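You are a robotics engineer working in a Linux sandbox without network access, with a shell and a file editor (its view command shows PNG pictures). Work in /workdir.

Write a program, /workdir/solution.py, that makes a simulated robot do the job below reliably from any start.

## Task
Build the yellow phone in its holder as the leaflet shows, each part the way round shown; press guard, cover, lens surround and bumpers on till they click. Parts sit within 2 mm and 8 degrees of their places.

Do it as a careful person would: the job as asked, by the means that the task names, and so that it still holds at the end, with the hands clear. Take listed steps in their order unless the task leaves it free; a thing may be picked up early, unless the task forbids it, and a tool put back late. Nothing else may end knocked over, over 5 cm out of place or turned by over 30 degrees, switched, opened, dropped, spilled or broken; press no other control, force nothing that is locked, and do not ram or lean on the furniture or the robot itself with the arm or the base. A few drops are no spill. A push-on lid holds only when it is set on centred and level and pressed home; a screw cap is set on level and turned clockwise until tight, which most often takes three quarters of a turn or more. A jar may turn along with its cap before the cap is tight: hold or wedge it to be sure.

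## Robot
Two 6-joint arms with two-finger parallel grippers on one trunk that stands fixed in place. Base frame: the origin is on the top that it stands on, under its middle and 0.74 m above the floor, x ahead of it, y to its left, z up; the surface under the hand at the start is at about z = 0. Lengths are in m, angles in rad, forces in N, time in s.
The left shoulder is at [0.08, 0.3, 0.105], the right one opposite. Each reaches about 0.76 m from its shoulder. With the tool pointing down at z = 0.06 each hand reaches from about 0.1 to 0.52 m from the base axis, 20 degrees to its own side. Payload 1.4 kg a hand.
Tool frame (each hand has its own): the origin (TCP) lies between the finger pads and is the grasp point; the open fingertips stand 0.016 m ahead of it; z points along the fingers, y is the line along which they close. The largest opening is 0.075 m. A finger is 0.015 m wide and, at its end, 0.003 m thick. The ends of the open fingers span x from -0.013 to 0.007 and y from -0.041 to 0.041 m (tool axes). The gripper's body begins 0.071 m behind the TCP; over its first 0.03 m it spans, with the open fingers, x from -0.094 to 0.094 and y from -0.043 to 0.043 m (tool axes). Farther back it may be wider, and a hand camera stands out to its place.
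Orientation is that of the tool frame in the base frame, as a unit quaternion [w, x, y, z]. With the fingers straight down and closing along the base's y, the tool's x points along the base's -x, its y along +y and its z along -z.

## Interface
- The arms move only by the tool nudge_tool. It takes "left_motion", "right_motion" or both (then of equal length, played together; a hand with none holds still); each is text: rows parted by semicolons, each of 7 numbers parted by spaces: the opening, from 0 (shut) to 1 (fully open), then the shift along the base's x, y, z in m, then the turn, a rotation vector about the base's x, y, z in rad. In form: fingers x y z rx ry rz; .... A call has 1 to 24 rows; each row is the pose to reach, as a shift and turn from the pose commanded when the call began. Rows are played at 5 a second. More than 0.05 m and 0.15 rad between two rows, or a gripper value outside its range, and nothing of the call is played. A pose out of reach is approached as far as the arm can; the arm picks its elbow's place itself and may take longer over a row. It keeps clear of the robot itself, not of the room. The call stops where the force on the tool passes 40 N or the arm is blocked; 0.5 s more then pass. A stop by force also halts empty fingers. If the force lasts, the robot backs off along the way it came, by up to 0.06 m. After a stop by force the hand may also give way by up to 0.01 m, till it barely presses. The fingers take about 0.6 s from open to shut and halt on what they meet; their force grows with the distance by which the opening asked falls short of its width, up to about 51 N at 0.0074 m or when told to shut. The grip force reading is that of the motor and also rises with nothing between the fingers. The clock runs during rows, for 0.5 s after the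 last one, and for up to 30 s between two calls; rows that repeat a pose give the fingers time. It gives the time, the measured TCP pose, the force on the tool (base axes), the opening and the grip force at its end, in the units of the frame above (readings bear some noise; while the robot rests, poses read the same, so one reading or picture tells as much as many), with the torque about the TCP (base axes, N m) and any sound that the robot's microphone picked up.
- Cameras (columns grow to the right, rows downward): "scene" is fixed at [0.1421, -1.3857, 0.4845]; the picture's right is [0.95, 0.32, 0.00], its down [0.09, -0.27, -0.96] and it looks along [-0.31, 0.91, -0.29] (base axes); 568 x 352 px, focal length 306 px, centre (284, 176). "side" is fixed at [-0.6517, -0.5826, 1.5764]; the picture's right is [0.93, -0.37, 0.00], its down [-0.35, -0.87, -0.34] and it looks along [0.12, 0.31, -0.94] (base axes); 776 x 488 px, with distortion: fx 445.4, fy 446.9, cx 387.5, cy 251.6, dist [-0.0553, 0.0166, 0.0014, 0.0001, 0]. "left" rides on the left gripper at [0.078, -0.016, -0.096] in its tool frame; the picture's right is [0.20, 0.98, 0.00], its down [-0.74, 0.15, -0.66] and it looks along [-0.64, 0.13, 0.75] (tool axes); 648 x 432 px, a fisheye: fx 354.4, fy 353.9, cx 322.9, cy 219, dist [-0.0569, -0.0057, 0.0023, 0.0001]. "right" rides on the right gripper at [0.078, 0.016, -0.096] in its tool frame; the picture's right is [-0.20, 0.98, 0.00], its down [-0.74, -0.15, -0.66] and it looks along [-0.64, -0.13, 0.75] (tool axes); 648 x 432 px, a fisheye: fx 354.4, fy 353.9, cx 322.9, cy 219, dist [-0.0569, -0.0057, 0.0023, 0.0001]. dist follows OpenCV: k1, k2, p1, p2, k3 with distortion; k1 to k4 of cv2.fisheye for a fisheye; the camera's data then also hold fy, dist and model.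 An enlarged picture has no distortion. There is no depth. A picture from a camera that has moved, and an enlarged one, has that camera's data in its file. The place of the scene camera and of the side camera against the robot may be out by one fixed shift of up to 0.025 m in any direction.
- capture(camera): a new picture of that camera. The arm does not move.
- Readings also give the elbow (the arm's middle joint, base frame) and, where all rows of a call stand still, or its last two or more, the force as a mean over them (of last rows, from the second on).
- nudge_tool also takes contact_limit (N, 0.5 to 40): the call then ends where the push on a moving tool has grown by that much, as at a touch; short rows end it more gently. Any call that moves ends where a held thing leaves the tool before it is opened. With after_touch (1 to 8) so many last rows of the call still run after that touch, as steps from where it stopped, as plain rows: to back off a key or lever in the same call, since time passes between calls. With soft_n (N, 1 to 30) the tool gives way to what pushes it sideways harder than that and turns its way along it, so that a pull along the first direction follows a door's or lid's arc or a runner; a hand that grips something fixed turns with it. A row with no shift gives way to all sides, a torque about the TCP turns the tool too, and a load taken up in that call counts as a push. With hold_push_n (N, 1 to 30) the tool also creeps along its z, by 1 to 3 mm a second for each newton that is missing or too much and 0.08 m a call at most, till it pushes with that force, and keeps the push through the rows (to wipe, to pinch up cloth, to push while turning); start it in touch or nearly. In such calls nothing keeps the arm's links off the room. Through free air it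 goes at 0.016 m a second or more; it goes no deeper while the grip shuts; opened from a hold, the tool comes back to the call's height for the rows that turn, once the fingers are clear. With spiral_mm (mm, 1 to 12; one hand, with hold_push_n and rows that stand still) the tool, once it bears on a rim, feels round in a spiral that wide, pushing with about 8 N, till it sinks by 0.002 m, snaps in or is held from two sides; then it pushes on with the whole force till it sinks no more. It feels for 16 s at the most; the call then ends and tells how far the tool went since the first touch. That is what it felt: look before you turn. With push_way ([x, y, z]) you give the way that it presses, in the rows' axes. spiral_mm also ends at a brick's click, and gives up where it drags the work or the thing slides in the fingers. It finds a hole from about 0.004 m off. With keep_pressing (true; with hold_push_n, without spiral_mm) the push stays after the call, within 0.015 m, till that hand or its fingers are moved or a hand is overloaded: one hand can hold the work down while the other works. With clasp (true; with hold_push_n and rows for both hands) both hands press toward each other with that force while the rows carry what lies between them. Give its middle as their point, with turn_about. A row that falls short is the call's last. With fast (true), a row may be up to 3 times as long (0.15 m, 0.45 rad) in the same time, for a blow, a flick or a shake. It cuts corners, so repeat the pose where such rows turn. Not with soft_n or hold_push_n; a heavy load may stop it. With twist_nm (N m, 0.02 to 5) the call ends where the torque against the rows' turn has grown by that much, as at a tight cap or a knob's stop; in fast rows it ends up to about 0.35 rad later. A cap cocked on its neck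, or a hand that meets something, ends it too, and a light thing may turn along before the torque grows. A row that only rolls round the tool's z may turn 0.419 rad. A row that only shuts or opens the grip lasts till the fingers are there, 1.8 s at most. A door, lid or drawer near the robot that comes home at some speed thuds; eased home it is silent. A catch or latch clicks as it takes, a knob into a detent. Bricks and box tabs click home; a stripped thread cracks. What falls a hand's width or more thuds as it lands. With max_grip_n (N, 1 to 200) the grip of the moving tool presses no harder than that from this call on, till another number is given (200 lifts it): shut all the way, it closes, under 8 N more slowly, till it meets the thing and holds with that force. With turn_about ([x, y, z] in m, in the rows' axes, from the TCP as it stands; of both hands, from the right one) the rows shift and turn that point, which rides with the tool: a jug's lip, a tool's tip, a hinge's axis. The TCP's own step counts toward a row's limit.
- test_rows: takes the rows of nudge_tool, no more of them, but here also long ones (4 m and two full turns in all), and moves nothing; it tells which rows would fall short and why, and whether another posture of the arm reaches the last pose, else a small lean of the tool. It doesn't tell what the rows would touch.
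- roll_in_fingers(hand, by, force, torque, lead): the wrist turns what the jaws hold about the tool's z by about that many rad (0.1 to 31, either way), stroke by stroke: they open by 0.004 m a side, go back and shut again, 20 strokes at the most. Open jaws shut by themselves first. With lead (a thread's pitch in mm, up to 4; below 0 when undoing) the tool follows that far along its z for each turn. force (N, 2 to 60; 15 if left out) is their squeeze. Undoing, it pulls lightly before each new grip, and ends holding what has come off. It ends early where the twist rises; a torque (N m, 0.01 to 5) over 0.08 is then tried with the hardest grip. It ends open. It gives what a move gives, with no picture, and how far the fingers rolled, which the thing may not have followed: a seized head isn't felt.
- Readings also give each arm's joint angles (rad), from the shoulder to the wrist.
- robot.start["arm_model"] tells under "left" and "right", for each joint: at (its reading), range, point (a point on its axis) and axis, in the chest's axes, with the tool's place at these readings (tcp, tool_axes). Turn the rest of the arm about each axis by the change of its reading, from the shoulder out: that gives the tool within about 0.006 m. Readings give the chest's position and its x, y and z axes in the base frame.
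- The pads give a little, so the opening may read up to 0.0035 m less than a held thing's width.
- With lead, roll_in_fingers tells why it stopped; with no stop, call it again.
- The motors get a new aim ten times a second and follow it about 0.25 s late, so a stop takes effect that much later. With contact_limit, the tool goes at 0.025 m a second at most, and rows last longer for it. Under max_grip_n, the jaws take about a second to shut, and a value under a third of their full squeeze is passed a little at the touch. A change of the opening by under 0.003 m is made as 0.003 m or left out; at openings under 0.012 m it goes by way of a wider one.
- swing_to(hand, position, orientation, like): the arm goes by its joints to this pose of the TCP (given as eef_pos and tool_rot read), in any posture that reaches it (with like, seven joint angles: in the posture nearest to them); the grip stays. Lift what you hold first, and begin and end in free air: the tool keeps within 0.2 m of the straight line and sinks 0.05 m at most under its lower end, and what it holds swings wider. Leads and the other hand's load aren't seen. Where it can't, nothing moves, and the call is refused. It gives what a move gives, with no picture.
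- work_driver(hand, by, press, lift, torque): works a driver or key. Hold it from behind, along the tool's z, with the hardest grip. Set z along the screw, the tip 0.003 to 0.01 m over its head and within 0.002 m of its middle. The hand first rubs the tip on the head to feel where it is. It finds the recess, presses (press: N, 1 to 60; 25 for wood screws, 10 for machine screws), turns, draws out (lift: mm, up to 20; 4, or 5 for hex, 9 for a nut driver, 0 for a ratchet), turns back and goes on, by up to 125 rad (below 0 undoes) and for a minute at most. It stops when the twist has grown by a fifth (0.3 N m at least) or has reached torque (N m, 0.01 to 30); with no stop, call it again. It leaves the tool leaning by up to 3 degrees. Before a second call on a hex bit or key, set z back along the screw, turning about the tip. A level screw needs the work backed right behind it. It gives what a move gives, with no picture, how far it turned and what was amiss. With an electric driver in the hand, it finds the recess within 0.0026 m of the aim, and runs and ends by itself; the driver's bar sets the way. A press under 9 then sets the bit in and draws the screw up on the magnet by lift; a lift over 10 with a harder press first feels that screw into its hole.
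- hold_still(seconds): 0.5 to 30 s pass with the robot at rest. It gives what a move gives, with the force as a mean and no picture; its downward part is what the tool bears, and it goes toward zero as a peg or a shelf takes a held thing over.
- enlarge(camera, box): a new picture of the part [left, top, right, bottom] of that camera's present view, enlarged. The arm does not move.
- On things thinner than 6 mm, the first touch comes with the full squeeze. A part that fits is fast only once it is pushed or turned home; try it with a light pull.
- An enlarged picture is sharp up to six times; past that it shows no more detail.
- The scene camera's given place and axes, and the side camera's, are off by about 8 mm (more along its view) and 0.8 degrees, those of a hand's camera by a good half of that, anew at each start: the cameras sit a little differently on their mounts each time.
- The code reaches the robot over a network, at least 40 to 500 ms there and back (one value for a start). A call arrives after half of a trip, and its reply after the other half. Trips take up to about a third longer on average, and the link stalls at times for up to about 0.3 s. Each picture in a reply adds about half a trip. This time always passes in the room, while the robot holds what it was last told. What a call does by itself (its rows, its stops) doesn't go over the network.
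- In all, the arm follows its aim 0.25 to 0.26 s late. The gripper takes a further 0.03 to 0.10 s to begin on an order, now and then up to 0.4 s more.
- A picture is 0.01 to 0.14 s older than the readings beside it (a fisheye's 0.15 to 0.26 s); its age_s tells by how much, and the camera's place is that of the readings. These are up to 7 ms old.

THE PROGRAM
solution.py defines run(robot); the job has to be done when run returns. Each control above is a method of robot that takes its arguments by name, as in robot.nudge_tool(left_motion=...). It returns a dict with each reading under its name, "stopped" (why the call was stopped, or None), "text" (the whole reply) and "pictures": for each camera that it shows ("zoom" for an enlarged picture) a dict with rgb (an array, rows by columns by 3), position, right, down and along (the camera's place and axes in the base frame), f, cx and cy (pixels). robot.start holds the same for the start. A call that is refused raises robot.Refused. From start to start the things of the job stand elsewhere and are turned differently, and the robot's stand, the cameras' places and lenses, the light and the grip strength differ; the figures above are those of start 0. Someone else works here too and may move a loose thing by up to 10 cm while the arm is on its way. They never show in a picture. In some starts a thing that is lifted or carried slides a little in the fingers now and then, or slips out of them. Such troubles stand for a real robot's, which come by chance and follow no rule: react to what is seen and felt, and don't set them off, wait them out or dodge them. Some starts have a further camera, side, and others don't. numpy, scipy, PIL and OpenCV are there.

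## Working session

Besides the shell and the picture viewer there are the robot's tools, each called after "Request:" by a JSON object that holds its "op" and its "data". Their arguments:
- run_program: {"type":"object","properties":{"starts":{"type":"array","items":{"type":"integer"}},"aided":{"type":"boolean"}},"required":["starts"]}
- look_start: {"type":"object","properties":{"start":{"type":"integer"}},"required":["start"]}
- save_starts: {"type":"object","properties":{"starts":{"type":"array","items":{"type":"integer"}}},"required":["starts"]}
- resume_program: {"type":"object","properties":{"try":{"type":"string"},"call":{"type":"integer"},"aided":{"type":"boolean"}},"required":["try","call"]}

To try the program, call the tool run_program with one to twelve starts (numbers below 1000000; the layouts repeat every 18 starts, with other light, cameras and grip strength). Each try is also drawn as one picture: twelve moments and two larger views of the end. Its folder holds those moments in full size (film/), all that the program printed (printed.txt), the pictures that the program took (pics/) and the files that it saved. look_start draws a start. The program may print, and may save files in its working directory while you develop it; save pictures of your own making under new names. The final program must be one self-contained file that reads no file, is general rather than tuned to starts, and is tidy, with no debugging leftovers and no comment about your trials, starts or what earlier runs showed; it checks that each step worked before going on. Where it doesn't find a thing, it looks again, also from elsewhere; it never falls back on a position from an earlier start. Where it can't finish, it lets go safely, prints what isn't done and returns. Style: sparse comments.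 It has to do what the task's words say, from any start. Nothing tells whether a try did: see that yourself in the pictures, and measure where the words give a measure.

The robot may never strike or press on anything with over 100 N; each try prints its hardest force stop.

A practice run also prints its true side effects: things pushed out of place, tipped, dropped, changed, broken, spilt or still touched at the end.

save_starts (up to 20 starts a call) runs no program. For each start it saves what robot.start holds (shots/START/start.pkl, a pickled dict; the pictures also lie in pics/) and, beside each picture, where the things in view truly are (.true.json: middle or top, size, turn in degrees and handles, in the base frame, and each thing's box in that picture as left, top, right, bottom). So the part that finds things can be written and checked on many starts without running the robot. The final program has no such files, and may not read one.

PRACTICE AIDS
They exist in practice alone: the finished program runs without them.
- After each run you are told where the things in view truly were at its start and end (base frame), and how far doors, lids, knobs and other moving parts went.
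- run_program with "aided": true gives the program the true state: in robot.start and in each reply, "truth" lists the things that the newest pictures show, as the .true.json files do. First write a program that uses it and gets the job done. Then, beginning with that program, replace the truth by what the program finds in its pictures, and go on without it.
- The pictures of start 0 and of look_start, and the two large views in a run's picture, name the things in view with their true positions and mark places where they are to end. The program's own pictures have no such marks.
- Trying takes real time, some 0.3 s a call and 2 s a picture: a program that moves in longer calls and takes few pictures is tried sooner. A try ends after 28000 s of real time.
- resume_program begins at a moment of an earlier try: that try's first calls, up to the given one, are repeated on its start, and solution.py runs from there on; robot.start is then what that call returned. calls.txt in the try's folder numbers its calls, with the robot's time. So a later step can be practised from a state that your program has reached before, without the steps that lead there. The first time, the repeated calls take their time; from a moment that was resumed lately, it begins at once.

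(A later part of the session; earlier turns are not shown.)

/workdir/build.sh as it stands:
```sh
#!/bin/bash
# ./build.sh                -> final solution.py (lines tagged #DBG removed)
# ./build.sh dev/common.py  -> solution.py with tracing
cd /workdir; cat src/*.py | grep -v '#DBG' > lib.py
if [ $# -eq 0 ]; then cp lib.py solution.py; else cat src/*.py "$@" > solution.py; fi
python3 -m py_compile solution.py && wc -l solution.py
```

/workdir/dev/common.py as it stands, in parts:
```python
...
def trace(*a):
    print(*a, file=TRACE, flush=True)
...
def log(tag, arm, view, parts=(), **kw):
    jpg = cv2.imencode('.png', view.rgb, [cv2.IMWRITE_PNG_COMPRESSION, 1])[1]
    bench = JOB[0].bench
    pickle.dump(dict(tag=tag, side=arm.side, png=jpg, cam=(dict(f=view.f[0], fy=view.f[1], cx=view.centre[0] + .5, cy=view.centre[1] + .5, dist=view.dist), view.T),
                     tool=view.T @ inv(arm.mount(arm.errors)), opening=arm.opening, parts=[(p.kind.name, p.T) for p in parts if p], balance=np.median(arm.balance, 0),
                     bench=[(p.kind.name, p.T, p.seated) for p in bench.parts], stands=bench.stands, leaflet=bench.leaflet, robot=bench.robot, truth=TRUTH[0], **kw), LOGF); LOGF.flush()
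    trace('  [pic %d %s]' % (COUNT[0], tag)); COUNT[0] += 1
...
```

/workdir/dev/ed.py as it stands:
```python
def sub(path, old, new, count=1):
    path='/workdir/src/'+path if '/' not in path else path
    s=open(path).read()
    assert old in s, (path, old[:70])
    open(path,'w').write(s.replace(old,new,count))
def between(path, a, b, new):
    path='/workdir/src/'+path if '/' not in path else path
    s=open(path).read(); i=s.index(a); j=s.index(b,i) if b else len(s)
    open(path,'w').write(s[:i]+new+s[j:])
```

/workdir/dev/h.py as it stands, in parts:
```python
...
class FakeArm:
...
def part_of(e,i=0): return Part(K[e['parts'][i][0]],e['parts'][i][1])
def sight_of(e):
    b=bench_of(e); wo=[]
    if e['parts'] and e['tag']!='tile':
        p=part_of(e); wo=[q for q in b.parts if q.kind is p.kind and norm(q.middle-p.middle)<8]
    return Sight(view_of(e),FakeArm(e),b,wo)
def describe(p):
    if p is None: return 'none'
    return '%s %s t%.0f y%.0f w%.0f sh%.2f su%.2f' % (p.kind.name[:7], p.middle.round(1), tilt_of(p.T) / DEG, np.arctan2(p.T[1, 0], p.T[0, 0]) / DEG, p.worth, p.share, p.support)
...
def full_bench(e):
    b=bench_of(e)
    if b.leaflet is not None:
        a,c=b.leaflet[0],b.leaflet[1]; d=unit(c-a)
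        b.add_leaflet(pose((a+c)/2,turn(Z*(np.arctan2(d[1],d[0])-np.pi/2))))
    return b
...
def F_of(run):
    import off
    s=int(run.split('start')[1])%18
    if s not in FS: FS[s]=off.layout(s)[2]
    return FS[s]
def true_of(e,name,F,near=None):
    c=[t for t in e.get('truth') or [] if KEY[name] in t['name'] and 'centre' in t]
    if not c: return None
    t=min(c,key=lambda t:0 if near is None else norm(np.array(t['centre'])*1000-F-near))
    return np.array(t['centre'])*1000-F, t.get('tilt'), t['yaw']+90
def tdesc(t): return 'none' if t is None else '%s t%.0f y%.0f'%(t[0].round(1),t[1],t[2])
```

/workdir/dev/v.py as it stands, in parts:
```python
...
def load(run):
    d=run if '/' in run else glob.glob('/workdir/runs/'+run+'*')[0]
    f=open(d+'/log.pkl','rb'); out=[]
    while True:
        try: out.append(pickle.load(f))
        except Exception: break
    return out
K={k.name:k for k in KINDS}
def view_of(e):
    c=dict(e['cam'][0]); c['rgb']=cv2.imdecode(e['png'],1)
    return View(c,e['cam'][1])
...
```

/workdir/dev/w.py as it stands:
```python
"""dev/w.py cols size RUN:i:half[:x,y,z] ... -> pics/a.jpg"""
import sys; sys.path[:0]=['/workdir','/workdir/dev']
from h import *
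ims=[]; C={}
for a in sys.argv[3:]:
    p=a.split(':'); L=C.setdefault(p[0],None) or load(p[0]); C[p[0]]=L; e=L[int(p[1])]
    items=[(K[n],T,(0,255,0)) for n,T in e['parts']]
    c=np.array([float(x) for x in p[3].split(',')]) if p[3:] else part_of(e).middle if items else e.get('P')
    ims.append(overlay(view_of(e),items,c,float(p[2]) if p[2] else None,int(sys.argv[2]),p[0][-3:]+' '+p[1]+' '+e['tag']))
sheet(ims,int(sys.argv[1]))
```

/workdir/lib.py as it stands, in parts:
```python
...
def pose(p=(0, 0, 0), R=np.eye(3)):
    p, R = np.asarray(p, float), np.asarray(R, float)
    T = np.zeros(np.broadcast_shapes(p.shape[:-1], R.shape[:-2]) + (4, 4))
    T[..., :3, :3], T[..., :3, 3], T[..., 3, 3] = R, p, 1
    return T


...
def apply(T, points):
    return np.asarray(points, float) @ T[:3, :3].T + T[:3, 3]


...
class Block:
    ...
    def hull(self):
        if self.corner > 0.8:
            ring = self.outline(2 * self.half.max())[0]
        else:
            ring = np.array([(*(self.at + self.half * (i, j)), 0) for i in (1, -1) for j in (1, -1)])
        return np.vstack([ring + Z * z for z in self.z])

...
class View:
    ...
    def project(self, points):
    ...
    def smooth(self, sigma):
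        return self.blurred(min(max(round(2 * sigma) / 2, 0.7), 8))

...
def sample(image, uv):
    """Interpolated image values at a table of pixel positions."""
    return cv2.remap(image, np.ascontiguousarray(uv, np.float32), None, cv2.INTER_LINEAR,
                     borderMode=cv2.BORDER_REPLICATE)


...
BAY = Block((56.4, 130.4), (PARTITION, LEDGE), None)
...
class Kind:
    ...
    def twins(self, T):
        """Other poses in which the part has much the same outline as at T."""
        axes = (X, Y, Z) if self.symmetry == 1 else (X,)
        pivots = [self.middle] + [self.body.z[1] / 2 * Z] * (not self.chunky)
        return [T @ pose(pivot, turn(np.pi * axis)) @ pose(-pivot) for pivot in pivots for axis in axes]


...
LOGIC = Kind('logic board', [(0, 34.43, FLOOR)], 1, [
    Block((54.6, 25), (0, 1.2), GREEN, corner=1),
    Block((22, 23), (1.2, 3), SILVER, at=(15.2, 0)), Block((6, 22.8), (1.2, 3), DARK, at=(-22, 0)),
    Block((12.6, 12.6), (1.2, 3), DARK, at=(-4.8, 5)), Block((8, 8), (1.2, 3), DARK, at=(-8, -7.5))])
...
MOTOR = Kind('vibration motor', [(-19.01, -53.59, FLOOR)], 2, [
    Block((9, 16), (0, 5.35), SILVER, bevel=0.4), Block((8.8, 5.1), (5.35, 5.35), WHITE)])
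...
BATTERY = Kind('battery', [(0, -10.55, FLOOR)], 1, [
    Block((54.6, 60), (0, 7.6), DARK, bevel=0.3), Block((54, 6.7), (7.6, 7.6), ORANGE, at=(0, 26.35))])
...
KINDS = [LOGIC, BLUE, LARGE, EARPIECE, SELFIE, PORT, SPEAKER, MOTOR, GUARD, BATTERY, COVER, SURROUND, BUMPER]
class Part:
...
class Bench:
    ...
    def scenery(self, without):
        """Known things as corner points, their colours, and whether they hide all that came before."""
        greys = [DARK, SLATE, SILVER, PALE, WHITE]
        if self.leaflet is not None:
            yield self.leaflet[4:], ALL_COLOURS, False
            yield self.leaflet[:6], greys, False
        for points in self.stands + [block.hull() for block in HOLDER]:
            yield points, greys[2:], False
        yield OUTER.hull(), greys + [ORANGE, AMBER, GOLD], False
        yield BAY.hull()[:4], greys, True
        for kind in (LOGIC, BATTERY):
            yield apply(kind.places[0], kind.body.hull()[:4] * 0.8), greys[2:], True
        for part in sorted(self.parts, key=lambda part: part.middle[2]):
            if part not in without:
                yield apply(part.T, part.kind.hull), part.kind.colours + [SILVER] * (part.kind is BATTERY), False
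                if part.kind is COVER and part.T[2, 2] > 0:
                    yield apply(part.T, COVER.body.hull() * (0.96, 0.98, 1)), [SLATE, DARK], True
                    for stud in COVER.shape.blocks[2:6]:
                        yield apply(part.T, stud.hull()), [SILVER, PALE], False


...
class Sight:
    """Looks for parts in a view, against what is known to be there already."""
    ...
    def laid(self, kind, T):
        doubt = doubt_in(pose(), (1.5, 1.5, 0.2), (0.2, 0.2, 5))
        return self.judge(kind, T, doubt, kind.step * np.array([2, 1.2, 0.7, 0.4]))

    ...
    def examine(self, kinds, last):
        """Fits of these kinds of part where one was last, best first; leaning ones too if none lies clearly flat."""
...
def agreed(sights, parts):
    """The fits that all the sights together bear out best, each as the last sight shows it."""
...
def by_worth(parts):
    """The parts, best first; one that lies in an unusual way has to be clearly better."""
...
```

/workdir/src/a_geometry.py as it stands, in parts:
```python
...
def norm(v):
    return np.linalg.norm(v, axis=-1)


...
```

```bash
cd /workdir; for s in 163 164 165 166 168; do python3 dev/p.py 038_start$s | grep -v "did not go home" | cut -c1-200 | sed -E 's/( i){4,}/ i+/g; s/ down[^ ]*//g; s/ m[0-9.]+//g' | head -34; done | cut -c1-170
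```

```text
## 038_start163
 fingers 0.93 fingers 0.91 i
169 logic l f c4.0 t0/0 w25 g h-0.5 DROP !!slipped i
215 logic l f c4.4 t0/1 w25 g h-0.5 DROP !!slipped i i i
270 logic l r c3.5 t9/11 w25 g h-0.9 i
331 logic l f c12.7 t0/0 w25 g h-0.9 d4.0 L(-0.6 0.2 -0.0 t1 y0) P0:0.1 i
449 selfie l f c4.3 t0/0 w10 g h-0.9 DROP !!slipped i
488 selfie l r c8.0 t45/32 w10 g h-0.9 i i
550 selfie l r c5.1 t30/47 w10 g h-0.9 i
618 selfie r f c4.6 t0/0 w10 g g h-0.9 d5.0 L(-0.1 0.3 -0.1 t2 y-0) P0:0.1 i
762 port r f c4.5 t0/0 w16 g h-1.0 DROP !!slipped i i i
826 port r r c5.0 t6/6 w16 g g h-1.0 i i
902 port r r c2.1 t0/0 w16 g g h-1.0 SLIDE0.6/8 i i i
995 port r r c2.1 t0/0 w16 g h-1.0 i i
1062 port r r c2.1 t0/0 w16 g h-1.0 i i i
1140 port r r c2.1 t0/0 w16 g h-1.0 SLIDE0.5/7 i i i
1206 port r r c2.1 t0/0 w16 g h-1.0 i i i
1275 port r r c2.1 t0/0 w16 g h-1.0 SLIDE0.9/8 i
1335 port r r c2.1 t0/0 w16 g h-1.0 i i
1398 port r r c2.1 t0/0 w16 g h-1.0 SLIDE0.4/6 i i
1468 port r r c2.1 t0/0 w16 g h-1.0 i i i
1537 port r r c2.1 t0/0 w16 g h-1.0 SLIDE0.3/5 i i
1610 port r r c2.1 t0/0 w16 g h-1.0 SLIDE0.7/8 i i i
1691 port r r c2.1 t0/0 w16 g h-1.0 SLIDE2.7/0 i i
1761 port r r c2.1 t0/0 w16 g h-1.0 i
1823 port r r c2.1 t0/0 w16 g h-1.0 SLIDE1.9/8 i i i
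1908 port r r c2.1 t0/0 w16 g g h-1.0 i i
1981 port r r c2.1 t0/0 w16 g h-1.0 i i i
2055 port r r c2.1 t0/0 w16 g g g h-1.0 SLIDE1.7/8 i i i
2158 port r r c2.1 t0/0 w16 g h-1.0 i i i
2228 port r r c2.1 t0/0 w16 g g h-1.0 SLIDE0.8/5 i i i
2308 port r r c2.1 t0/0 w16 g h-1.0 SLIDE0.7/8 i i i
2386 port r r c2.1 t0/0 w16 g g h-0.6 SLIDE2.2/0 i i i
2463 port r r c2.1 t0/0 w16 g h-1.0 SLIDE1.0/7 !!LOST i
## 038_start164
 fingers 0.97 fingers 0.95 i
194 logic l f c5.0 t8/8 w25 g h-0.7 DROP !!slipped i i i
267 logic r r c10.9 t4/19 w25 g h-0.7 SLIDE1.3/1 i
347 logic r f c13.0 t0/0 w25 g h-0.7 DROP !!slipped i i i
422 logic r r c3.8 t5/9 w25 g h-0.4 i
503 logic r f c13.0 t0/0 w25 g h-0.7 d3.9 L
726 selfie l f c5.0 t8/8 w10 g g h-0.8 DROP !!slipped i i
804 selfie r r c13.9 t30/47 w10 g g h-1.1 SLIDE1.5/3 i i
898 selfie l r c4.9 t39/38 w10 g g h-0.8 i
971 selfie l f c4.8 t0/0 w10 g h-0.8 d3.8 L(0.0 0.1 -0.3 t2 y1) P0:-0.7 i
1143 port r f c4.5 t0/0 w16 g g h-0.9 DROP !!slipped i SHOVE i
1256 port r r c2.1 t0/0 w16 g h-16.0 !!the fingers did not get hold of the port board i i SHOVE i i SHOVE i i SHOVE i i i
1524 port r r c7.4 t3/25 w21 g g g g g h-21.0 !!the fingers did not get hold of the port board i i SHOVE i i SHOVE i i SHOVE i i SHOVE i i SHOVE i i SHOVE i i SHOVE i i S
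2477 port r r c2.1 t0/0 w16 g h-16.0 !!the fingers did not get hold of the port board i
2520 port l r c4.0 t16/16 w16 g h-16.0 !!the fingers did not get hold of the port board i i i
2595 port r r c9.6 t24/32 w16 g g h-16.0 !!the fingers did not get hold of the port board i i SHOVE !!LOST i
2726 motor r f c1.1 t0/0 w9 g h-1.2 DROP !!slipped i i i
2794 motor r f c2.6 t8/8 w9 g h-1.2 DROP !!slipped i i i
2853 motor r f c1.1 t1/0 w9 g h-0.9 d2.4 L(0.2 0.0 -0.1 t1 y-0) P0:-0.2 i
2980 guard l f c1.2 t8/8 w28 g g h-0.8 DROP !!slipped i i i
3055 guard r r c3.3 t0/22 w28 g g h-0.8 i
3154 guard r f c1.9 t0/0 w28 g h-0.8 DROP !!slipped i i i
3223 guard r r c3.2 t3/16 w28 g h-0.8 i
3275 guard r f c1.9 t0/0 w28 g h-0.8 d0.0 L(-0.0 0.1 1.5 t0 y0) SNAP P0:0.0 i
3429 batter r f c3.7 t0/0 w55 g h-0.6 DROP !!slipped i i i
3493 batter r r c0.4 t7/2 w55 g g h-0.3 i
3564 batter r f c1.4 t0/0 w60 g h-0.6 DROP !!slipped i i i
3635 batter r r c0.4 t7/4 w60 g g h-0.3 i
3715 batter r f c1.4 t0/0 w60 g h-0.6 BROKEN !!slipped i i i
3765 batter r f c1.4 t0/0 w60 !!the battery is not as it was i i i
3803 batter l r c0.7 t8/2 w60 g h-0.6 i
3873 batter r f c1.4 t0/0 w60 g h-60.0 !!the fingers did not get hold of the battery i
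3934 batter l f c2.2 t8/8 w60 g g h-0.6 d2.6 L(0.0 -0.4 -0.2 t0 y0) P0:-0
## 038_start165
 fingers 0.93 fingers 0.85 i
180 logic l f c5.4 t8/8 w25 g g h-0.7 DROP !!slipped i i i
250 logic r r c4.9 t16/11 w55 g g h-0.9 i
329 logic r f c12.9 t0/0 w25 g h-0.7 DROP !!slipped i i i
397 logic l r c3.3 t24/2 w25 g g h-0.7 i
468 logic r f c12.9 t0/0 w25 g h-0.7 d3.9 L(-0.3 -0.0 0.5 t1 y0) P0:0.1 i
587 selfie l f c6.2 t16/16 w10 g h-1.0 DROP !!slipped i
633 selfie l f c5.2 t8/8 w10 g h-1.0 SLIDE1.3/2 d4.8 L(0.3 -0.1 0.3 t3
811 port r f c4.3 t1/0 w16 g h-0.7 DROP !!slipped i i i SHOVE i i i
916 port r r c7.5 t0/11 w16 g h-0.7 i
973 port r f c13.3 t0/0 w16 g h-12.4 !!the fingers did not get hold of the port board i i i
1044 port l r c2.1 t0/0 w16 g h-0.7 SLIDE0.6/5 i i i
1116 port r r c2.1 t0/0 w16 g h-0.7 SLIDE0.3/6 i i i
1205 port l r c2.1 t0/0 w16 g g h-0.7 SLIDE1.0/7 i i
1309 port l r c2.1 t0/0 w16 g h-0.7 SLIDE0.7/7 i
1369 port r r c2.1 t0/0 w16 g g g h-0.7 SLIDE0.5/7 i i
1476 port r r c2.1 t0/0 w16 g h-0.7 SLIDE1.3/2 i i
1539 port r r c2.1 t0/0 w16 g h-0.7 SLIDE0.9/7 i i
1600 port r r c2.1 t0/0 w16 g g h-0.7 SLIDE0.5/7 i i
1665 port r r c2.1 t0/0 w16 g h-0.7 SLIDE0.7/8 i i
1721 port r r c2.1 t0/0 w16 g h-0.7 SLIDE0.8/7 i i
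1782 port r r c2.1 t0/0 w16 g h-0.7 SLIDE0.9/7 i i
1841 port r r c2.1 t0/0 w16 g h-0.7 SLIDE0.5/7 i i
1910 port r r c2.1 t0/0 w16 g h-0.7 SLIDE0.6/7 i i
1978 port r r c2.1 t0/0 w16 g h-0.7 SLIDE1.0/7 i i
2039 port r r c2.1 t0/0 w16 g h-0.7 SLIDE0.8/7 i i
2104 port r r c2.1 t0/0 w16 g h-0.7 SLIDE0.8/7 i i
2164 port r r c2.1 t0/0 w16 g g g g h-0.7 SLIDE0.7/8 i i
2239 port r r c2.1 t0/0 w16 g h-12.4 !!the fingers did not get hold of the port board i i i
2299 port l r c2.1 t0/0 w16 g g h-0.7 SLIDE0.5/7 i i
2388 port l r c2.1 t0/0 w16 g h-0.7 SLIDE0.9/7 !!LOST i
2451 motor r f c1.4 t8/8 w9 g h-0.9 DROP !!slipped i i i s*5 i+ s*30 i+ BROKEN(R) i+ s*5 i+ s*30 i+
3819 guard l f c1.5 t8/8 w28 g g h-1.1 DROP !!slipped i i i
## 038_start166
 fingers 0.93 fingers 0.88 i
171 logic l f c4.1 t0/0 w25 g h-0.6 DROP !!slipped i i i
235 logic l r c9.1 t17/33 w25 !!the logic board is not as it was i i i
298 logic r r c12.8 t8/24 w25 g g g h-0.9 i
397 logic r f c13.2 t0/0 w25 g h-0.9 DROP !!slipped i i i
469 logic l r c2.7 t2/4 w25 g g h-0.6 i
559 logic l f c12.7 t0/0 w25 g h-0.9 d3.9 L(-0.1 -0.1 0.5 t1 y0) P0:0.3 i
719 selfie l f c5.7 t16/16 w10 g g h-0.8 DROP !!slipped i i s i i i
819 selfie r r c4.2 t0/0 w10 g h-1.1 i i
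898 selfie r r c5.4 t39/38 w10 g h-1.1 i
959 selfie l f c4.3 t0/0 w10 g h-1.1 SLIDE1.7/2 d4.6 L(0.1 0.1 -0.5 t4 y1) P0:-0.1 i
1099 port r f c4.5 t0/0 w16 g h-0.8 DROP !!slipped i i i s*33 i+ s*33 i+ s*33 i+ !!LOST i
1852 motor l f c1.3 t0/0 w9 g h-0.9 DROP !!slipped i i i
1906 motor l f c1.0 t0/0 w9 g h-0.9 DROP !!slipped i i i s*5 i+ s*28 i+ s*5 i+ s*28 i+ s*5 i i i
2920 motor r r c4.2 t17/10 w9 g h-9.0 !!the fingers did not get hold of the vibration motor i i i s*5 i+ s*28 i+ s*5 i+ SHOVE i i i SHOVE i i
4784 guard l f c0.8 t0/0 w28 g g g h-0.7 DROP !!slipped i i i
4868 guard l f c0.9 t1/4 w28 g h-0.7 DROP !!slipped i i i
4928 guard l r c1.9 t16/7 w55 g h-1.0 SLIDE1.4/4 i
6169 guard l r c1.6 t8/1 w28 g g h-0.7 i
8835 guard l f c0.9 t4/4 w28 g h-0.7 d0.7 L(-0.9 -
9197 batter r f c4.6 t8/8 w55 g g g g g h-0.6 DROP !!slipped i i i
9370 batter l r c2.1 t0/25 w60 g g h-0.8 i
9467 batter r f c1.4 t0/0 w60 g h-0.8 DROP !!slipped i i i
9533 batter r r c2.0 t0/25 w60 g h-0.8 i
9592 batter r f c1.4 t0/0 w60 g g h-0.8 d2.1 L(-0.3 -0.1 -0.1 t1 y0) P0:0.0 i
9732 cover l f c2.9 t8/8 w59 g g h-0.9 DROP !!slipped i i i
9814 cover r r c1.5 t19/2 w59 g g g g g h-0.9 i
9935 cover l f c2.0 t0/0 w59 !!the cover is not as it was i
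9971 cover r f c2.4 t0/0 w59 g h-0.9 DROP !!slipped i
10787 cover l f c2.1 t0/1 w59 g h-0.9 d1.0 L(0.1 0.4 1.6 t0 y0) SNAP P0:0.0 i
10874 surrou r f c1.6 t16/16 w19 g h-1.0 DROP !!slipped i
10916 surrou l f c1.5 t0/0 w19 g g g g g h-1.0 DROP !!slipped i i s*33 i s*33 i s*33 i !!LOST 11575 END real 8678 s, cpu 1436 s, 463 MB
## 038_start168
 fingers 0.98 fingers 0.79 i
163 logic l f c5.0 t8/8 w25 g h-0.8 DROP !!slipped i i i
220 logic l r c2.8 t8/11 w55 g g g h-0.7 i
311 logic l r c1.8 t0/0 w25 g g h-0.8 BROKEN !!slipped i
352 logic l r c1.8 t0/0 w25 g g h-0.8 i i
424 logic l r c1.8 t0/0 w25 g h-0.8 i i
491 logic r r c1.8 t0/0 w25 g h-0.8 BROKEN !!slipped i i
556 logic r r c1.8 t0/0 w25 g h-0.8 SLIDE1.5/0 i
621 logic r r c1.8 t0/0 w25 g h-0.8 i i
684 logic r r c1.8 t0/0 w25 g g g h-0.8 BROKEN !!slipped i
737 logic r r c1.8 t0/0 w25 g h-0.8 i
806 logic r r c1.8 t0/0 w25 g h-0.8 i
851 logic r r c1.8 t0/0 w25 g h-0.8 i i
907 logic r r c1.8 t0/0 w25 g h-0.8 SLIDE1.2/1 i
960 logic r r c1.8 t0/0 w25 g h-0.8 i
1010 logic r r c1.8 t0/0 w25 g h-0.8 i i
1067 logic r r c1.8 t0/0 w25 g h-0.8 i
1119 logic l r c1.8 t0/0 w25 g g g h-0.8 i
1232 logic l r c1.8 t0/0 w25 g h-0.8 i i
1288 logic l r c1.8 t0/0 w25 g h-0.8 i i
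1348 logic r r c1.8 t0/0 w25 g h-0.8 i i
1405 logic l r c1.8 t0/0 w25 g g g h-0.8 i
1484 logic l r c1.8 t0/0 w25 g h-0.8 i
1541 logic l r c1.8 t0/0 w25 g h-0.8 BROKEN !!slipped i i
1584 logic l r c1.8 t0/0 w25 g h-0.8 !!LOST i
1643 selfie l f c4.9 t0/0 w10 g h-0.7 DROP !!slipped i
1688 selfie l f c5.0 t8/8 w10 g h-1.0 SLIDE1.8/1 d4.8 L(-0.0 -0.1 -0.2 t1 y2) P0:-0.6 i
1860 port r f c4.5 t0/0 w16 g g h-0.8 DROP !!slipped i i i
1947 port r r c6.3 t24/15 w21 g h-0.5 BROKEN !!slipped i
1982 port r f c12.8 t0/0 w16 g g h-1.1 DROP !!slipped i i i
2048 port l r c8.6 t24/28 w16 g g h-0.8 SLIDE1.0/5 i
2127 port r f c12.8 t0/0 w16 g h-1.1 d5.3 L(0.2 -0.6 0.2 t2 y1) P0:0.2 i
2210 motor r f c1.0 t0/0 w9 g h-0.9 DROP !!slipped i i i s*5 i+ s*30 i i BROKEN(R) i+ s*5 i+ s*30 i+ SHOVE i i s*5 i+ s*3
```

```bash
cd /workdir; cat > /tmp/f.py <<'E'
import sys,re
run,name=sys.argv[1:3]
L=open('runs/%s/trace.txt'%run).read().split('\n'); n=0
for i,l in enumerate(L):
    if l.startswith('DROP '+name):
        print(run,l[:60]); k=0
        for m in L[i+1:i+60]:
            if m.startswith('  inspect'): last=m
            if m.startswith('  [pic'):
                print('    ',m.strip(),last[10:] if 'inspect' in m else ''); k+=1
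                if k>=3: break
            if m.startswith('====='): break
E
for s in 162 163 165 166 168; do python3 /tmp/f.py 038_start$s vib; done
```

```text
038_start162 DROP vibration motor [-12.74  57.4    0.  ]
     [pic 231 inspect] vibration motor [-1.4 41.4 19.2] t3 y122 w40 sh-0.17 su0.74
     [pic 232 inspect] vibration motor [-1.7 41.7 19.1] t3 y122 w60 sh-0.15 su0.74
     [pic 233 inspect] vibration motor [-1.6 41.4 19.4] t3 y123 w57 sh-0.15 su0.72
038_start162 DROP vibration motor [-37.84  60.02   0.  ]
     [pic 350 inspect] vibration motor [-65.4  69.   11.6] t0 y106 w327 sh0.57 su0.82
038_start163 DROP vibration motor [ -8.4  -54.82   0.  ]
     [pic 238 inspect] vibration motor [ -1.1 -55.7  15.9] t0 y-2 w158 sh-0.14 su0.83
     [pic 239 inspect] vibration motor [ -1.  -56.   15.8] t0 y-2 w124 sh-0.07 su0.75
     [pic 240 inspect] vibration motor [ -1.  -55.8  15.8] t0 y-2 w106 sh-0.07 su0.73
038_start165 DROP vibration motor [-12.77 -58.9    0.  ]
     [pic 232 inspect] vibration motor [-27.7 -62.   27. ] t95 y-159 w16 sh-0.09 su0.48
     [pic 233 inspect] vibration motor [-37.5  20.2  24.5] t135 y-3 w18 sh-0.02 su0.40
     [pic 234 inspect] vibration motor [-37.5  20.2  24.5] t135 y-3 w12 sh0.00 su0.27
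038_start166 DROP vibration motor [-25.15 -51.63   0.  ]
     [pic 236 inspect] vibration motor [-22.4 -50.4  20.7] t12 y-3 w66 sh-0.12 su0.61
     [pic 237 inspect] vibration motor [ 9.1  2.9 15.9] t0 y166 w138 sh-0.11 su0.82
     [pic 238 inspect] vibration motor [ 8.9  3.1 15.5] t1 y165 w113 sh-0.10 su0.83
038_start166 DROP vibration motor [-19.65 -55.53   0.  ]
     [pic 242 inspect] vibration motor [ -1.8 -53.1  16. ] t0 y13 w115 sh-0.16 su0.77
     [pic 243 inspect] vibration motor [ -2.1 -52.6  16. ] t0 y13 w63 sh-0.15 su0.68
     [pic 244 inspect] vibration motor [ -1.6 -53.2  16. ] t0 y13 w20 sh-0.15 su0.59
038_start168 DROP vibration motor [-17.73 -52.21   0.  ]
     [pic 218 inspect] vibration motor [-21.4 -54.3  21.7] t95 y160 w38 sh-0.20 su0.76
     [pic 219 inspect] vibration motor [ 18.6 -59.4  16.1] t180 y90 w8 sh-0.05 su0.52
     [pic 220 inspect] vibration motor [ 18.  -57.9  16. ] t180 y90 w-4 sh-0.05 su0.47
```

```bash
cd /workdir; python3 dev/w.py 4 315 038_start162:231:25 038_start163:238:25 038_start165:232:28:-15,-55,18 038_start165:233:28:-15,-55,18 038_start166:242:25 038_start168:218:28:-18,-54,18 038_start168:219:28:-18,-54,18 038_start168:220:28:-18,-54,18; cp pics/a.jpg pics/b.jpg; python3 /tmp/f.py 038_start169 lens;  python3 /tmp/f.py 038_start162 lens; python3 /tmp/f.py 038_start166 lens; python3 /tmp/f.py 038_start165 lens;  python3 /tmp/f.py 038_start166 port; python3 /tmp/f.py 038_start164 port;  python3 dev/p.py 038_start165 | tail -7 | cut -c1-250
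```

```text
038_start169 DROP lens surround [22.01 75.33  0.  ]
     [pic 270 inspect] lens surround [51.8 87.2 10.7] t0 y60 w937 sh0.50 su0.91
038_start162 DROP lens surround [19.69 34.85  0.  ]
     [pic 473 inspect] lens surround [19.4 35.4 26.3] t0 y14 w757 sh0.24 su0.97
038_start162 DROP lens surround [-6.59 64.25  0.  ]
     [pic 481 inspect] lens surround [-30.9  87.3  16.7] t38 y89 w-31 sh-0.02 su0.15
     [pic 482 inspect] lens surround [-30.6  87.2  16.6] t142 y90 w-35 sh-0.02 su0.08
     [pic 483 tile] 
038_start166 DROP lens surround [-14.03 -58.43   0.  ]
     [pic 1025 inspect] lens surround [-16.1 -57.6  26.4] t0 y12 w711 sh0.35 su0.85
038_start166 DROP lens surround [ 19.65 -66.78   0.  ]
     [pic 1033 inspect] lens surround [ 18.6 -67.7  28. ] t177 y-10 w-82 sh-0.17 su0.12
     [pic 1034 inspect] lens surround [ 15.6 -67.1  28.7] t172 y-10 w-75 sh-0.11 su0.12
     [pic 1035 tile] 
038_start165 DROP lens surround [ 0.44 37.67  0.  ]
     [pic 530 inspect] lens surround [ 1.8 37.1 26.5] t0 y5 w1078 sh0.50 su0.98
038_start165 DROP lens surround [-0.22 42.3   0.  ]
     [pic 536 inspect] lens surround [ 0.2 40.9 26.5] t0 y177 w1053 sh0.49 su0.97
038_start166 DROP port board [-4.87 31.57  0.  ]
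     [pic 104 inspect] port board [-4.1 35.1 18.5] t2 y-9 w175 sh-0.08 su0.67
     [pic 105 inspect] port board [-4.1 35.  18.6] t2 y-9 w169 sh-0.07 su0.65
     [pic 106 inspect] port board [-4.1 35.1 18.3] t0 y-8 w143 sh-0.09 su0.63
038_start164 DROP port board [  3.62 -52.24   0.  ]
     [pic 100 inspect] port board [  2.6 -53.7  15.5] t180 y6 w454 sh0.72 su0.83
4677 cover r r c4.7 t30/27 w59 g g h-0.9 i
4740 cover r f c1.9 t0/0 w59 g h-0.9 DROP !!slipped i i i
4796 cover r r c8.7 t20/0 w59 g g g g g h-0.9 i
4931 cover r f c2.0 t0/0 w59 g h-0.9 m0.6 m0.2 down4.3/2.6/-0.5 d0.7 L(0.0 -0.5 1.4 t1 y-0) SNAP P0:0.0 i
5041 surrou r f c1.2 t8/8 w19 g h-1.1 DROP !!slipped i
5078 surrou r f c2.8 t0/0 w34 g g g h-1.2 DROP !!slipped i
5142 surrou r f c2.9 t0/0 w34 g g h-1.2 m1.7 m0.6 down4.5/2.8/0.0 m0.3 down4.5/2.8/-0.4 d0.9 L(-0.2 0.6 1.1 t0 y1) !!the lens surround did not go home i i i s THUD s*4 i i s*30 i i i i i i i i i i i i i i s*5 i i i i i i s*30 i i i i s*5 i i i i i i 
```

View /workdir/pics/b.jpg

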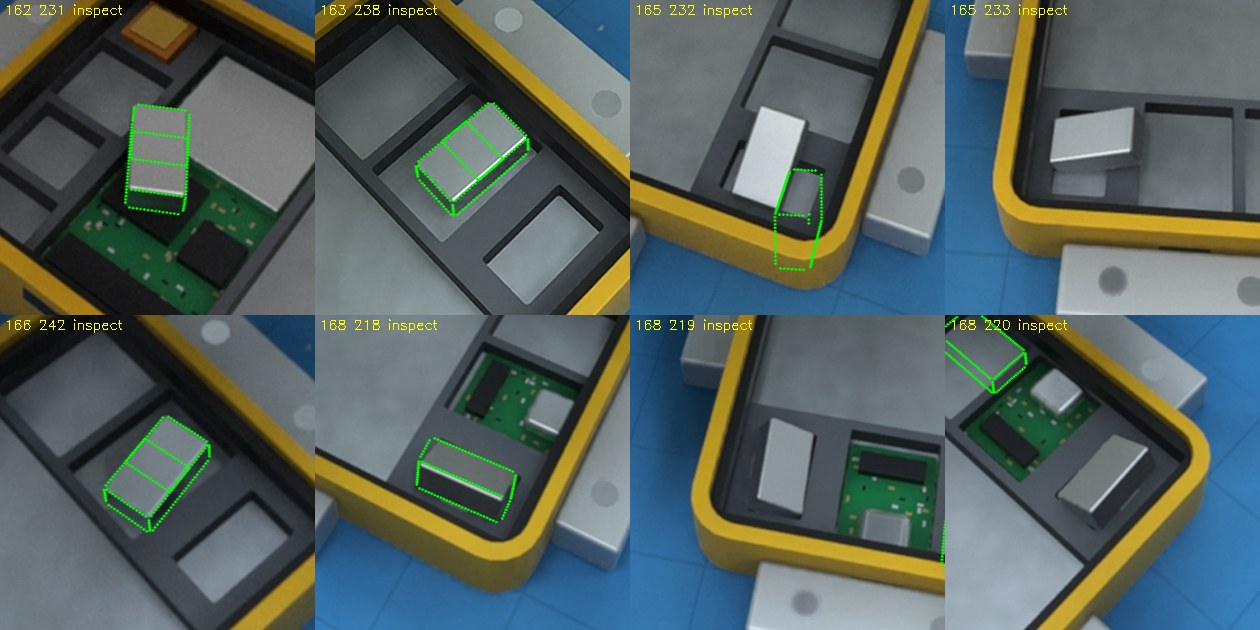

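```bash
cd /workdir; grep -n "pic" runs/038_start169/trace.txt | tail -2 | head -1; grep -n "in hand lens" -A1 runs/038_start169/trace.txt | sed -n 2p;  grep -n "  left lens" -A1 runs/038_start169/trace.txt | sed -n 1,2p;  grep -n "  left lens" -A1 runs/038_start163/trace.txt | sed -n 1,2p; grep -n "  left lens" -A1 runs/038_start162/trace.txt | sed -n 1,2p; python3 dev/w.py 4 315 038_start169:270:24 038_start162:473:24 038_start162:481:35 038_start166:1033:35:22,-72,24 038_start166:1034:35:22,-72,24 038_start162:484:24 038_start164:100:22 038_start166:104:22
```

```text
5049:  [pic 502 left]
2221-  [pic 278 in hand]
2254:  left lens surround [ 0.3 56.7 26.6] t1 y180 w718 sh0.36 su0.96 [ 0.3  -0.23  0.18] [-0.14  0.69 -0.04]
2255-  [pic 282 left]
4087:  left lens surround [ 0.2 56.7 27.2] t1 y0 w1002 sh0.52 su0.99 [ 0.23 -0.29  0.79] [0.18 0.6  0.16]
4088-  [pic 572 left]
3732:  left lens surround [ 0.3 56.8 26.6] t1 y-0 w743 sh0.38 su0.95 [ 0.28 -0.13  0.21] [ 0.21  0.67 -0.18]
3733-  [pic 501 left]
```

View /workdir/pics/a.jpg

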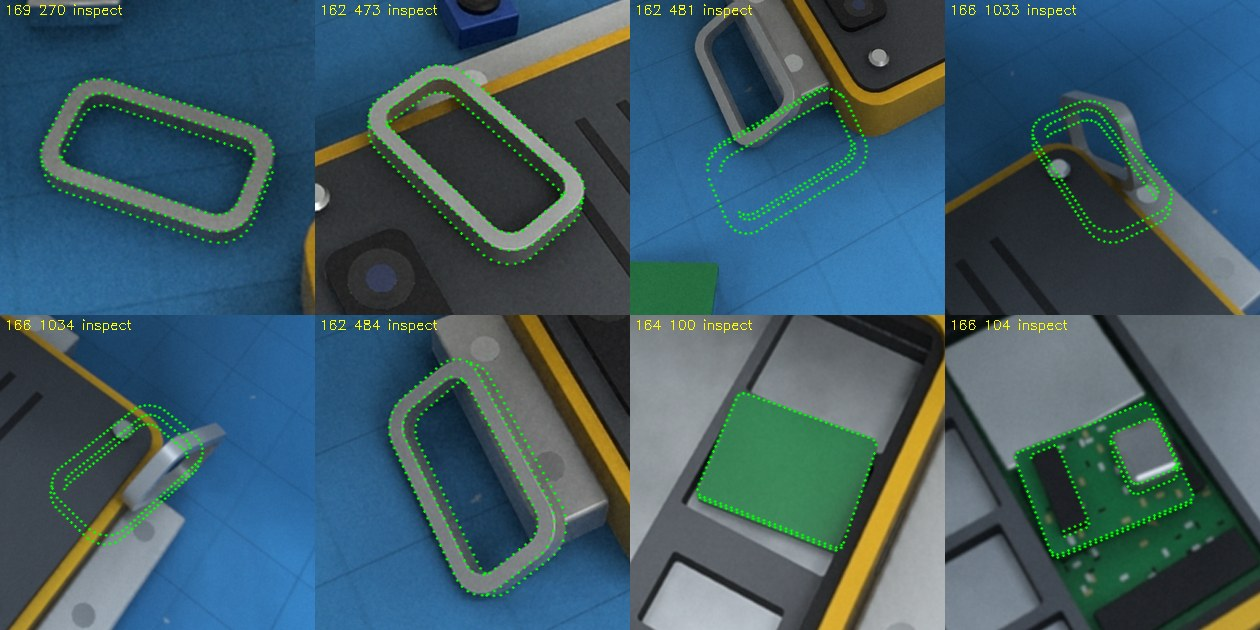

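```bash
cd /workdir; cp -r src /tmp/src_0425; python3 - <<'E'
import sys; sys.path[:0]=['dev']
from ed import *
sub('h_bench.py','''        yield BAY.hull()[:4], greys, True
        for kind in (LOGIC, BATTERY):
''','''        yield BAY.hull()[:4], greys[:2], True
        for kind in KINDS:
            if not kind.clicks and not any(part.kind is kind and part.seated for part in self.parts):
                yield apply(kind.places[0], kind.body.hull()[:4]), greys, False
        for kind in (LOGIC, BATTERY):
''')
E
cp lib.py /tmp/lib_old.py; ./build.sh; cat > /tmp/t43.py <<'E'
import sys; sys.path[:0]=['/workdir','/workdir/dev']
from h import *
cases=[('038_start165','vibration motor',[232,233,234],(-13,-59,20)),('038_start168','vibration motor',[218,219,220],(-18,-52,20)),('038_start162','vibration motor',[231,232,233],(-12,57,20)),('037_start151','vibration motor',[118,119,120],(-19,-53,20))]
for run,name,idx,P in cases[int(sys.argv[1])::2]:
    L=load(run); F=F_of(run); sights=[]; guesses=[]; kind=K[name]
    last=Part(kind,pose(np.array(P)-kind.middle))
    for i in idx:
        e=L[i]; b=full_bench(e); b.parts=[p for p in b.parts if p.kind is not kind]
        s=Sight(view_of(e),FakeArm(e),b); sights.append(s); t=time.time()
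        guesses+=s.examine([kind],last)[:6]
        r=by_worth(agreed(sights,guesses) if sights[1:] else guesses)
        print(run,i,tdesc(true_of(e,name,F)),'%.0f s'%(time.time()-t),[describe(p) for p in r[:2]])
E
python3 /tmp/t43.py 0 & python3 /tmp/t43.py 1; wait; grep -n "PROFILE" -A6 src/d_rig.py | head -12
```

```text
2278 solution.py
038_start168 218 [-20. -54.  18.] t152 y183 2 s ['vibrati [-20.9 -55.   24.9] t66 y116 w134 sh0.01 su0.84', 'vibrati [-20.9 -55.   24.9] t114 y116 w133 sh0.00 su0.84']
038_start168 219 [-20. -54.  18.] t152 y183 3 s ['vibrati [-21.  -54.9  24.6] t114 y117 w62 sh0.01 su0.52', 'vibrati [-21.  -55.   24.7] t66 y116 w55 sh0.01 su0.51']
038_start168 220 [-20. -54.  18.] t152 y183 3 s ['vibrati [-20.2 -54.2  24.5] t113 y116 w41 sh0.01 su0.46', 'vibrati [-20.3 -55.2  25.1] t67 y115 w38 sh0.01 su0.48']
037_start151 118 [ -5. -36.  16.] t0 y93 2 s ['vibrati [ -4.5 -35.8  16. ] t0 y93 w201 sh-0.11 su0.84', 'vibrati [ -6.  -35.6  18.5] t14 y93 w69 sh-0.13 su0.71']
037_start151 119 [ -5. -36.  16.] t0 y93 3 s ['vibrati [ -4.5 -35.9  15.9] t0 y93 w123 sh-0.05 su0.70', 'vibrati [-22.3 -56.1  20.7] t166 y-3 w56 sh-0.08 su0.64']
037_start151 120 [ -5. -36.  16.] t0 y93 4 s ['vibrati [ -4.7 -36.   15.9] t0 y93 w107 sh-0.02 su0.69', 'vibrati [-10.6 -47.6  24.6] t93 y88 w14 sh0.12 su0.39']
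038_start165 232 [-16. -52.  19.] t156 y-90 3 s ['vibrati [ -7.8 -56.6  21.9] t132 y-133 w141 sh0.76 su0.09', 'vibrati [ -9.5 -56.8  24.7] t109 y-97 w138 sh0.76 su0.11']
038_start165 233 [-16. -52.  19.] t156 y-90 3 s ['vibrati [ -7.2 -57.5  21.9] t133 y-136 w103 sh0.75 su0.08', 'vibrati [ -6.7 -57.9  22.7] t130 y-129 w102 sh0.72 su0.10']
038_start165 234 [-16. -52.  19.] t156 y-90 4 s ['vibrati [ -7.  -56.7  21.4] t132 y-136 w87 sh0.75 su0.10', 'vibrati [ -6.8 -57.8  22.6] t130 y-130 w80 sh0.72 su0.09']
038_start162 231 [-1. 42. 19.] t177 y-57 2 s ['vibrati [-1.4 41.4 19.2] t3 y122 w56 sh-0.07 su0.74', 'vibrati [-1.4 41.4 19.2] t177 y122 w40 sh-0.16 su0.90']
038_start162 232 [-1. 42. 19.] t177 y-57 2 s ['vibrati [-1.7 41.7 19.1] t3 y122 w79 sh-0.03 su0.74', 'vibrati [-1.7 41.7 19. ] t3 y122 w77 sh-0.03 su0.74']
038_start162 233 [-1. 42. 19.] t177 y-57 3 s ['vibrati [-1.6 41.4 19.4] t3 y123 w76 sh-0.03 su0.72', 'vibrati [-1.6 41.4 19.4] t3 y123 w72 sh-0.03 su0.72']
15:PROFILE = np.array([(-33, 32, 11), (-42, 41, 14), (-52, 48, 17), (-62, 54, 20), (-72, 58, 21), (-82, 61, 23),
16-                    (-96, 65, 25), (-96, 120, 25), (-50, 70, 27), (8, 36, 13), (9, 55, 20), (12, 78, 30),
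17-                    (45, 108, 20), (78, 97, 20), (100, 108, 20)])
18-
19-
20-def rim_edges(eye, covered):
21-    """Points of the yellow rim's outline, with their normals."""
--
102:                            for x, up, side in PROFILE for y in np.linspace(-1, 1, 7)])
```

```bash
cd /workdir; cp /tmp/src_0425/h_bench.py src/h_bench.py; ./build.sh; cat > /tmp/t44.py <<'E'
import sys; sys.path[:0]=['/workdir','/workdir/dev']
from h import *
import glob
runs=sorted(d.split('/')[-1] for d in glob.glob('runs/03[378]_*') if 'start167' not in d)
for run in runs[int(sys.argv[1])::2]:
    try: L=load(run)
    except Exception as ex: print(run,ex); continue
    n=0
    for i,e in enumerate(L):
        if e['tag']=='inspect' and e['parts'] and e['parts'][0][0]=='vibration motor' and n<4:
            p=part_of(e)
            if abs(p.T[2,2])<0.99: continue
            t=true_of(e,'vibration motor',F_of(run)) if e.get('truth') else None
            if t is not None and norm(t[0]-p.middle)>4: continue
            s=sight_of(e); T=p.T if p.T[2,2]>0 else MOTOR.twins(p.T)[0]
            a,b=s.laid(MOTOR,T),s.laid(MOTOR,MOTOR.twins(T)[0]); n+=1
            if max(a.support,b.support)<0.5: continue
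            img=s.view.smooth(0.7)
            def col(y): return np.log(sample(img,s.view.project(apply(a.T,np.array([[(x,y,5.35) for x in np.linspace(-3,3,9)]])))).mean((0,1))+10)
            steps=[col(sg*1.6)-col(sg*3.5) for sg in (1,-1)]
            print(run[:3],run[-3:],i,'t%s'%(t and round(t[1])),'su %.2f %.2f w %.0f %.0f'%(a.support,b.support,a.worth,b.worth),np.mean(steps,0),'%.3f'%norm(np.mean(steps,0)))
    del L
E
python3 /tmp/t44.py 0 > /tmp/o0 & python3 /tmp/t44.py 1 > /tmp/o1; wait; cat /tmp/o0 /tmp/o1 | sort -k13,13 | awk '{print}' | cut -c1-90
```

```text
2275 solution.py
038 168 677 t180 su 0.57 0.62 w 14 -19 [-0.01 -0.   -0.  ] 0.007
037 150 245 t0 su 0.79 0.65 w 296 150 [0.22 0.2  0.15] 0.331
038 168 214 t0 su 0.83 0.80 w 350 236 [0.32 0.3  0.26] 0.508
033 125 238 tNone su 0.60 0.55 w 92 4 [-0.12 -0.07 -0.03] 0.144
038 164 188 t0 su 0.82 0.83 w 125 30 [-0.11 -0.14 -0.18] 0.254
038 164 190 t0 su 0.71 0.72 w 69 -18 [-0.19 -0.21 -0.26] 0.382
038 163 239 t180 su 0.65 0.74 w 83 83 [-0. -0. -0.] 0.004
038 163 240 t180 su 0.72 0.79 w 80 44 [-0. -0. -0.] 0.008
038 162 232 t177 su 0.76 0.86 w 95 62 [0.   0.01 0.01] 0.010
038 168 678 t180 su 0.52 0.54 w 6 -39 [0.01 0.01 0.01] 0.014
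037 150 244 t0 su 0.63 0.54 w 201 105 [0.15 0.12 0.08] 0.213
038 166 232 t0 su 0.79 0.76 w 294 185 [0.2  0.18 0.12] 0.294
038 166 146 t0 su 0.77 0.71 w 280 162 [0.2  0.18 0.13] 0.300
038 166 188 t0 su 0.77 0.72 w 282 169 [0.21 0.18 0.13] 0.310
038 166 230 t0 su 0.77 0.71 w 280 164 [0.22 0.19 0.15] 0.329
033 128 118 tNone su 0.80 0.76 w 301 186 [0.23 0.21 0.16] 0.354
037 145 158 t0 su 0.87 0.85 w 299 176 [0.24 0.21 0.16] 0.355
038 164 189 t0 su 0.82 0.77 w 162 12 [0.23 0.21 0.16] 0.353
038 169 144 t0 su 0.69 0.67 w 240 148 [0.23 0.21 0.16] 0.346
037 151 114 t0 su 0.82 0.78 w 349 228 [0.24 0.22 0.17] 0.363
037 161 170 t0 su 0.76 0.69 w 260 146 [0.26 0.24 0.18] 0.392
037 154 195 t0 su 0.87 0.76 w 338 183 [0.26 0.24 0.19] 0.400
038 169 150 t0 su 0.80 0.73 w 136 -5 [0.26 0.24 0.19] 0.405
033 108 114 tNone su 0.92 0.75 w 402 209 [0.28 0.26 0.21] 0.434
037 154 202 t0 su 0.69 0.63 w 218 119 [0.27 0.25 0.21] 0.425
033 125 237 tNone su 0.62 0.50 w 214 119 [0.37 0.32 0.22] 0.535
037 153 178 t0 su 0.98 0.96 w 395 260 [0.3  0.27 0.23] 0.466
037 153 186 t0 su 0.98 0.96 w 399 264 [0.3  0.27 0.23] 0.463
033 135 101 tNone su 0.88 0.83 w 353 221 [0.31 0.28 0.24] 0.482
037 144 153 t0 su 0.90 0.87 w 380 255 [0.31 0.29 0.25] 0.487
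037 144 160 t0 su 0.90 0.88 w 386 260 [0.31 0.29 0.25] 0.494
038 169 148 t0 su 0.80 0.78 w 166 37 [0.31 0.29 0.25] 0.494
037 161 162 t0 su 0.55 0.61 w 174 152 [0.33 0.31 0.27] 0.526
038 169 149 t0 su 0.84 0.83 w 187 51 [0.35 0.32 0.27] 0.544
033 125 313 tNone su 0.68 0.58 w 243 135 [0.42 0.37 0.28] 0.621
037 150 240 t0 su 0.77 0.72 w 325 213 [0.34 0.32 0.28] 0.541
033 116 93 tNone su 0.91 0.92 w 366 255 [0.38 0.36 0.29] 0.599
037 160 173 t0 su 0.67 0.61 w 256 154 [0.36 0.34 0.29] 0.580
037 160 177 t0 su 0.72 0.67 w 275 173 [0.36 0.34 0.29] 0.577
037 161 163 t0 su 0.76 0.66 w 282 159 [0.37 0.35 0.29] 0.581
038 162 227 t0 su 0.82 0.79 w 332 216 [0.35 0.33 0.29] 0.566
037 145 153 t0 su 0.78 0.71 w 118 72 [0.39 0.36 0.3 ] 0.609
038 165 228 t0 su 0.75 0.73 w 275 192 [0.36 0.34 0.3 ] 0.580
033 109 97 tNone su 0.73 0.68 w 267 167 [0.39 0.37 0.31] 0.617
033 112 97 tNone su 0.85 0.82 w 373 249 [0.39 0.36 0.31] 0.610
033 121 105 tNone su 0.86 0.76 w 337 193 [0.39 0.36 0.32] 0.617
038 164 184 t0 su 0.92 0.91 w 444 323 [0.45 0.43 0.39] 0.731
038 163 233 t0 su 0.69 0.62 w 241 143 [0.49 0.46 0.4 ] 0.780
038 162 231 t177 su 0.75 0.90 w 43 24 [0. 0. 0.] 0.004
038 162 233 t177 su 0.66 0.75 w 39 0 [0. 0. 0.] 0.003
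038 163 238 t180 su 0.84 0.94 w 163 124 [0. 0. 0.] 0.006
038 168 676 t180 su 0.60 0.65 w 22 -30 [0. 0. 0.] 0.002
```

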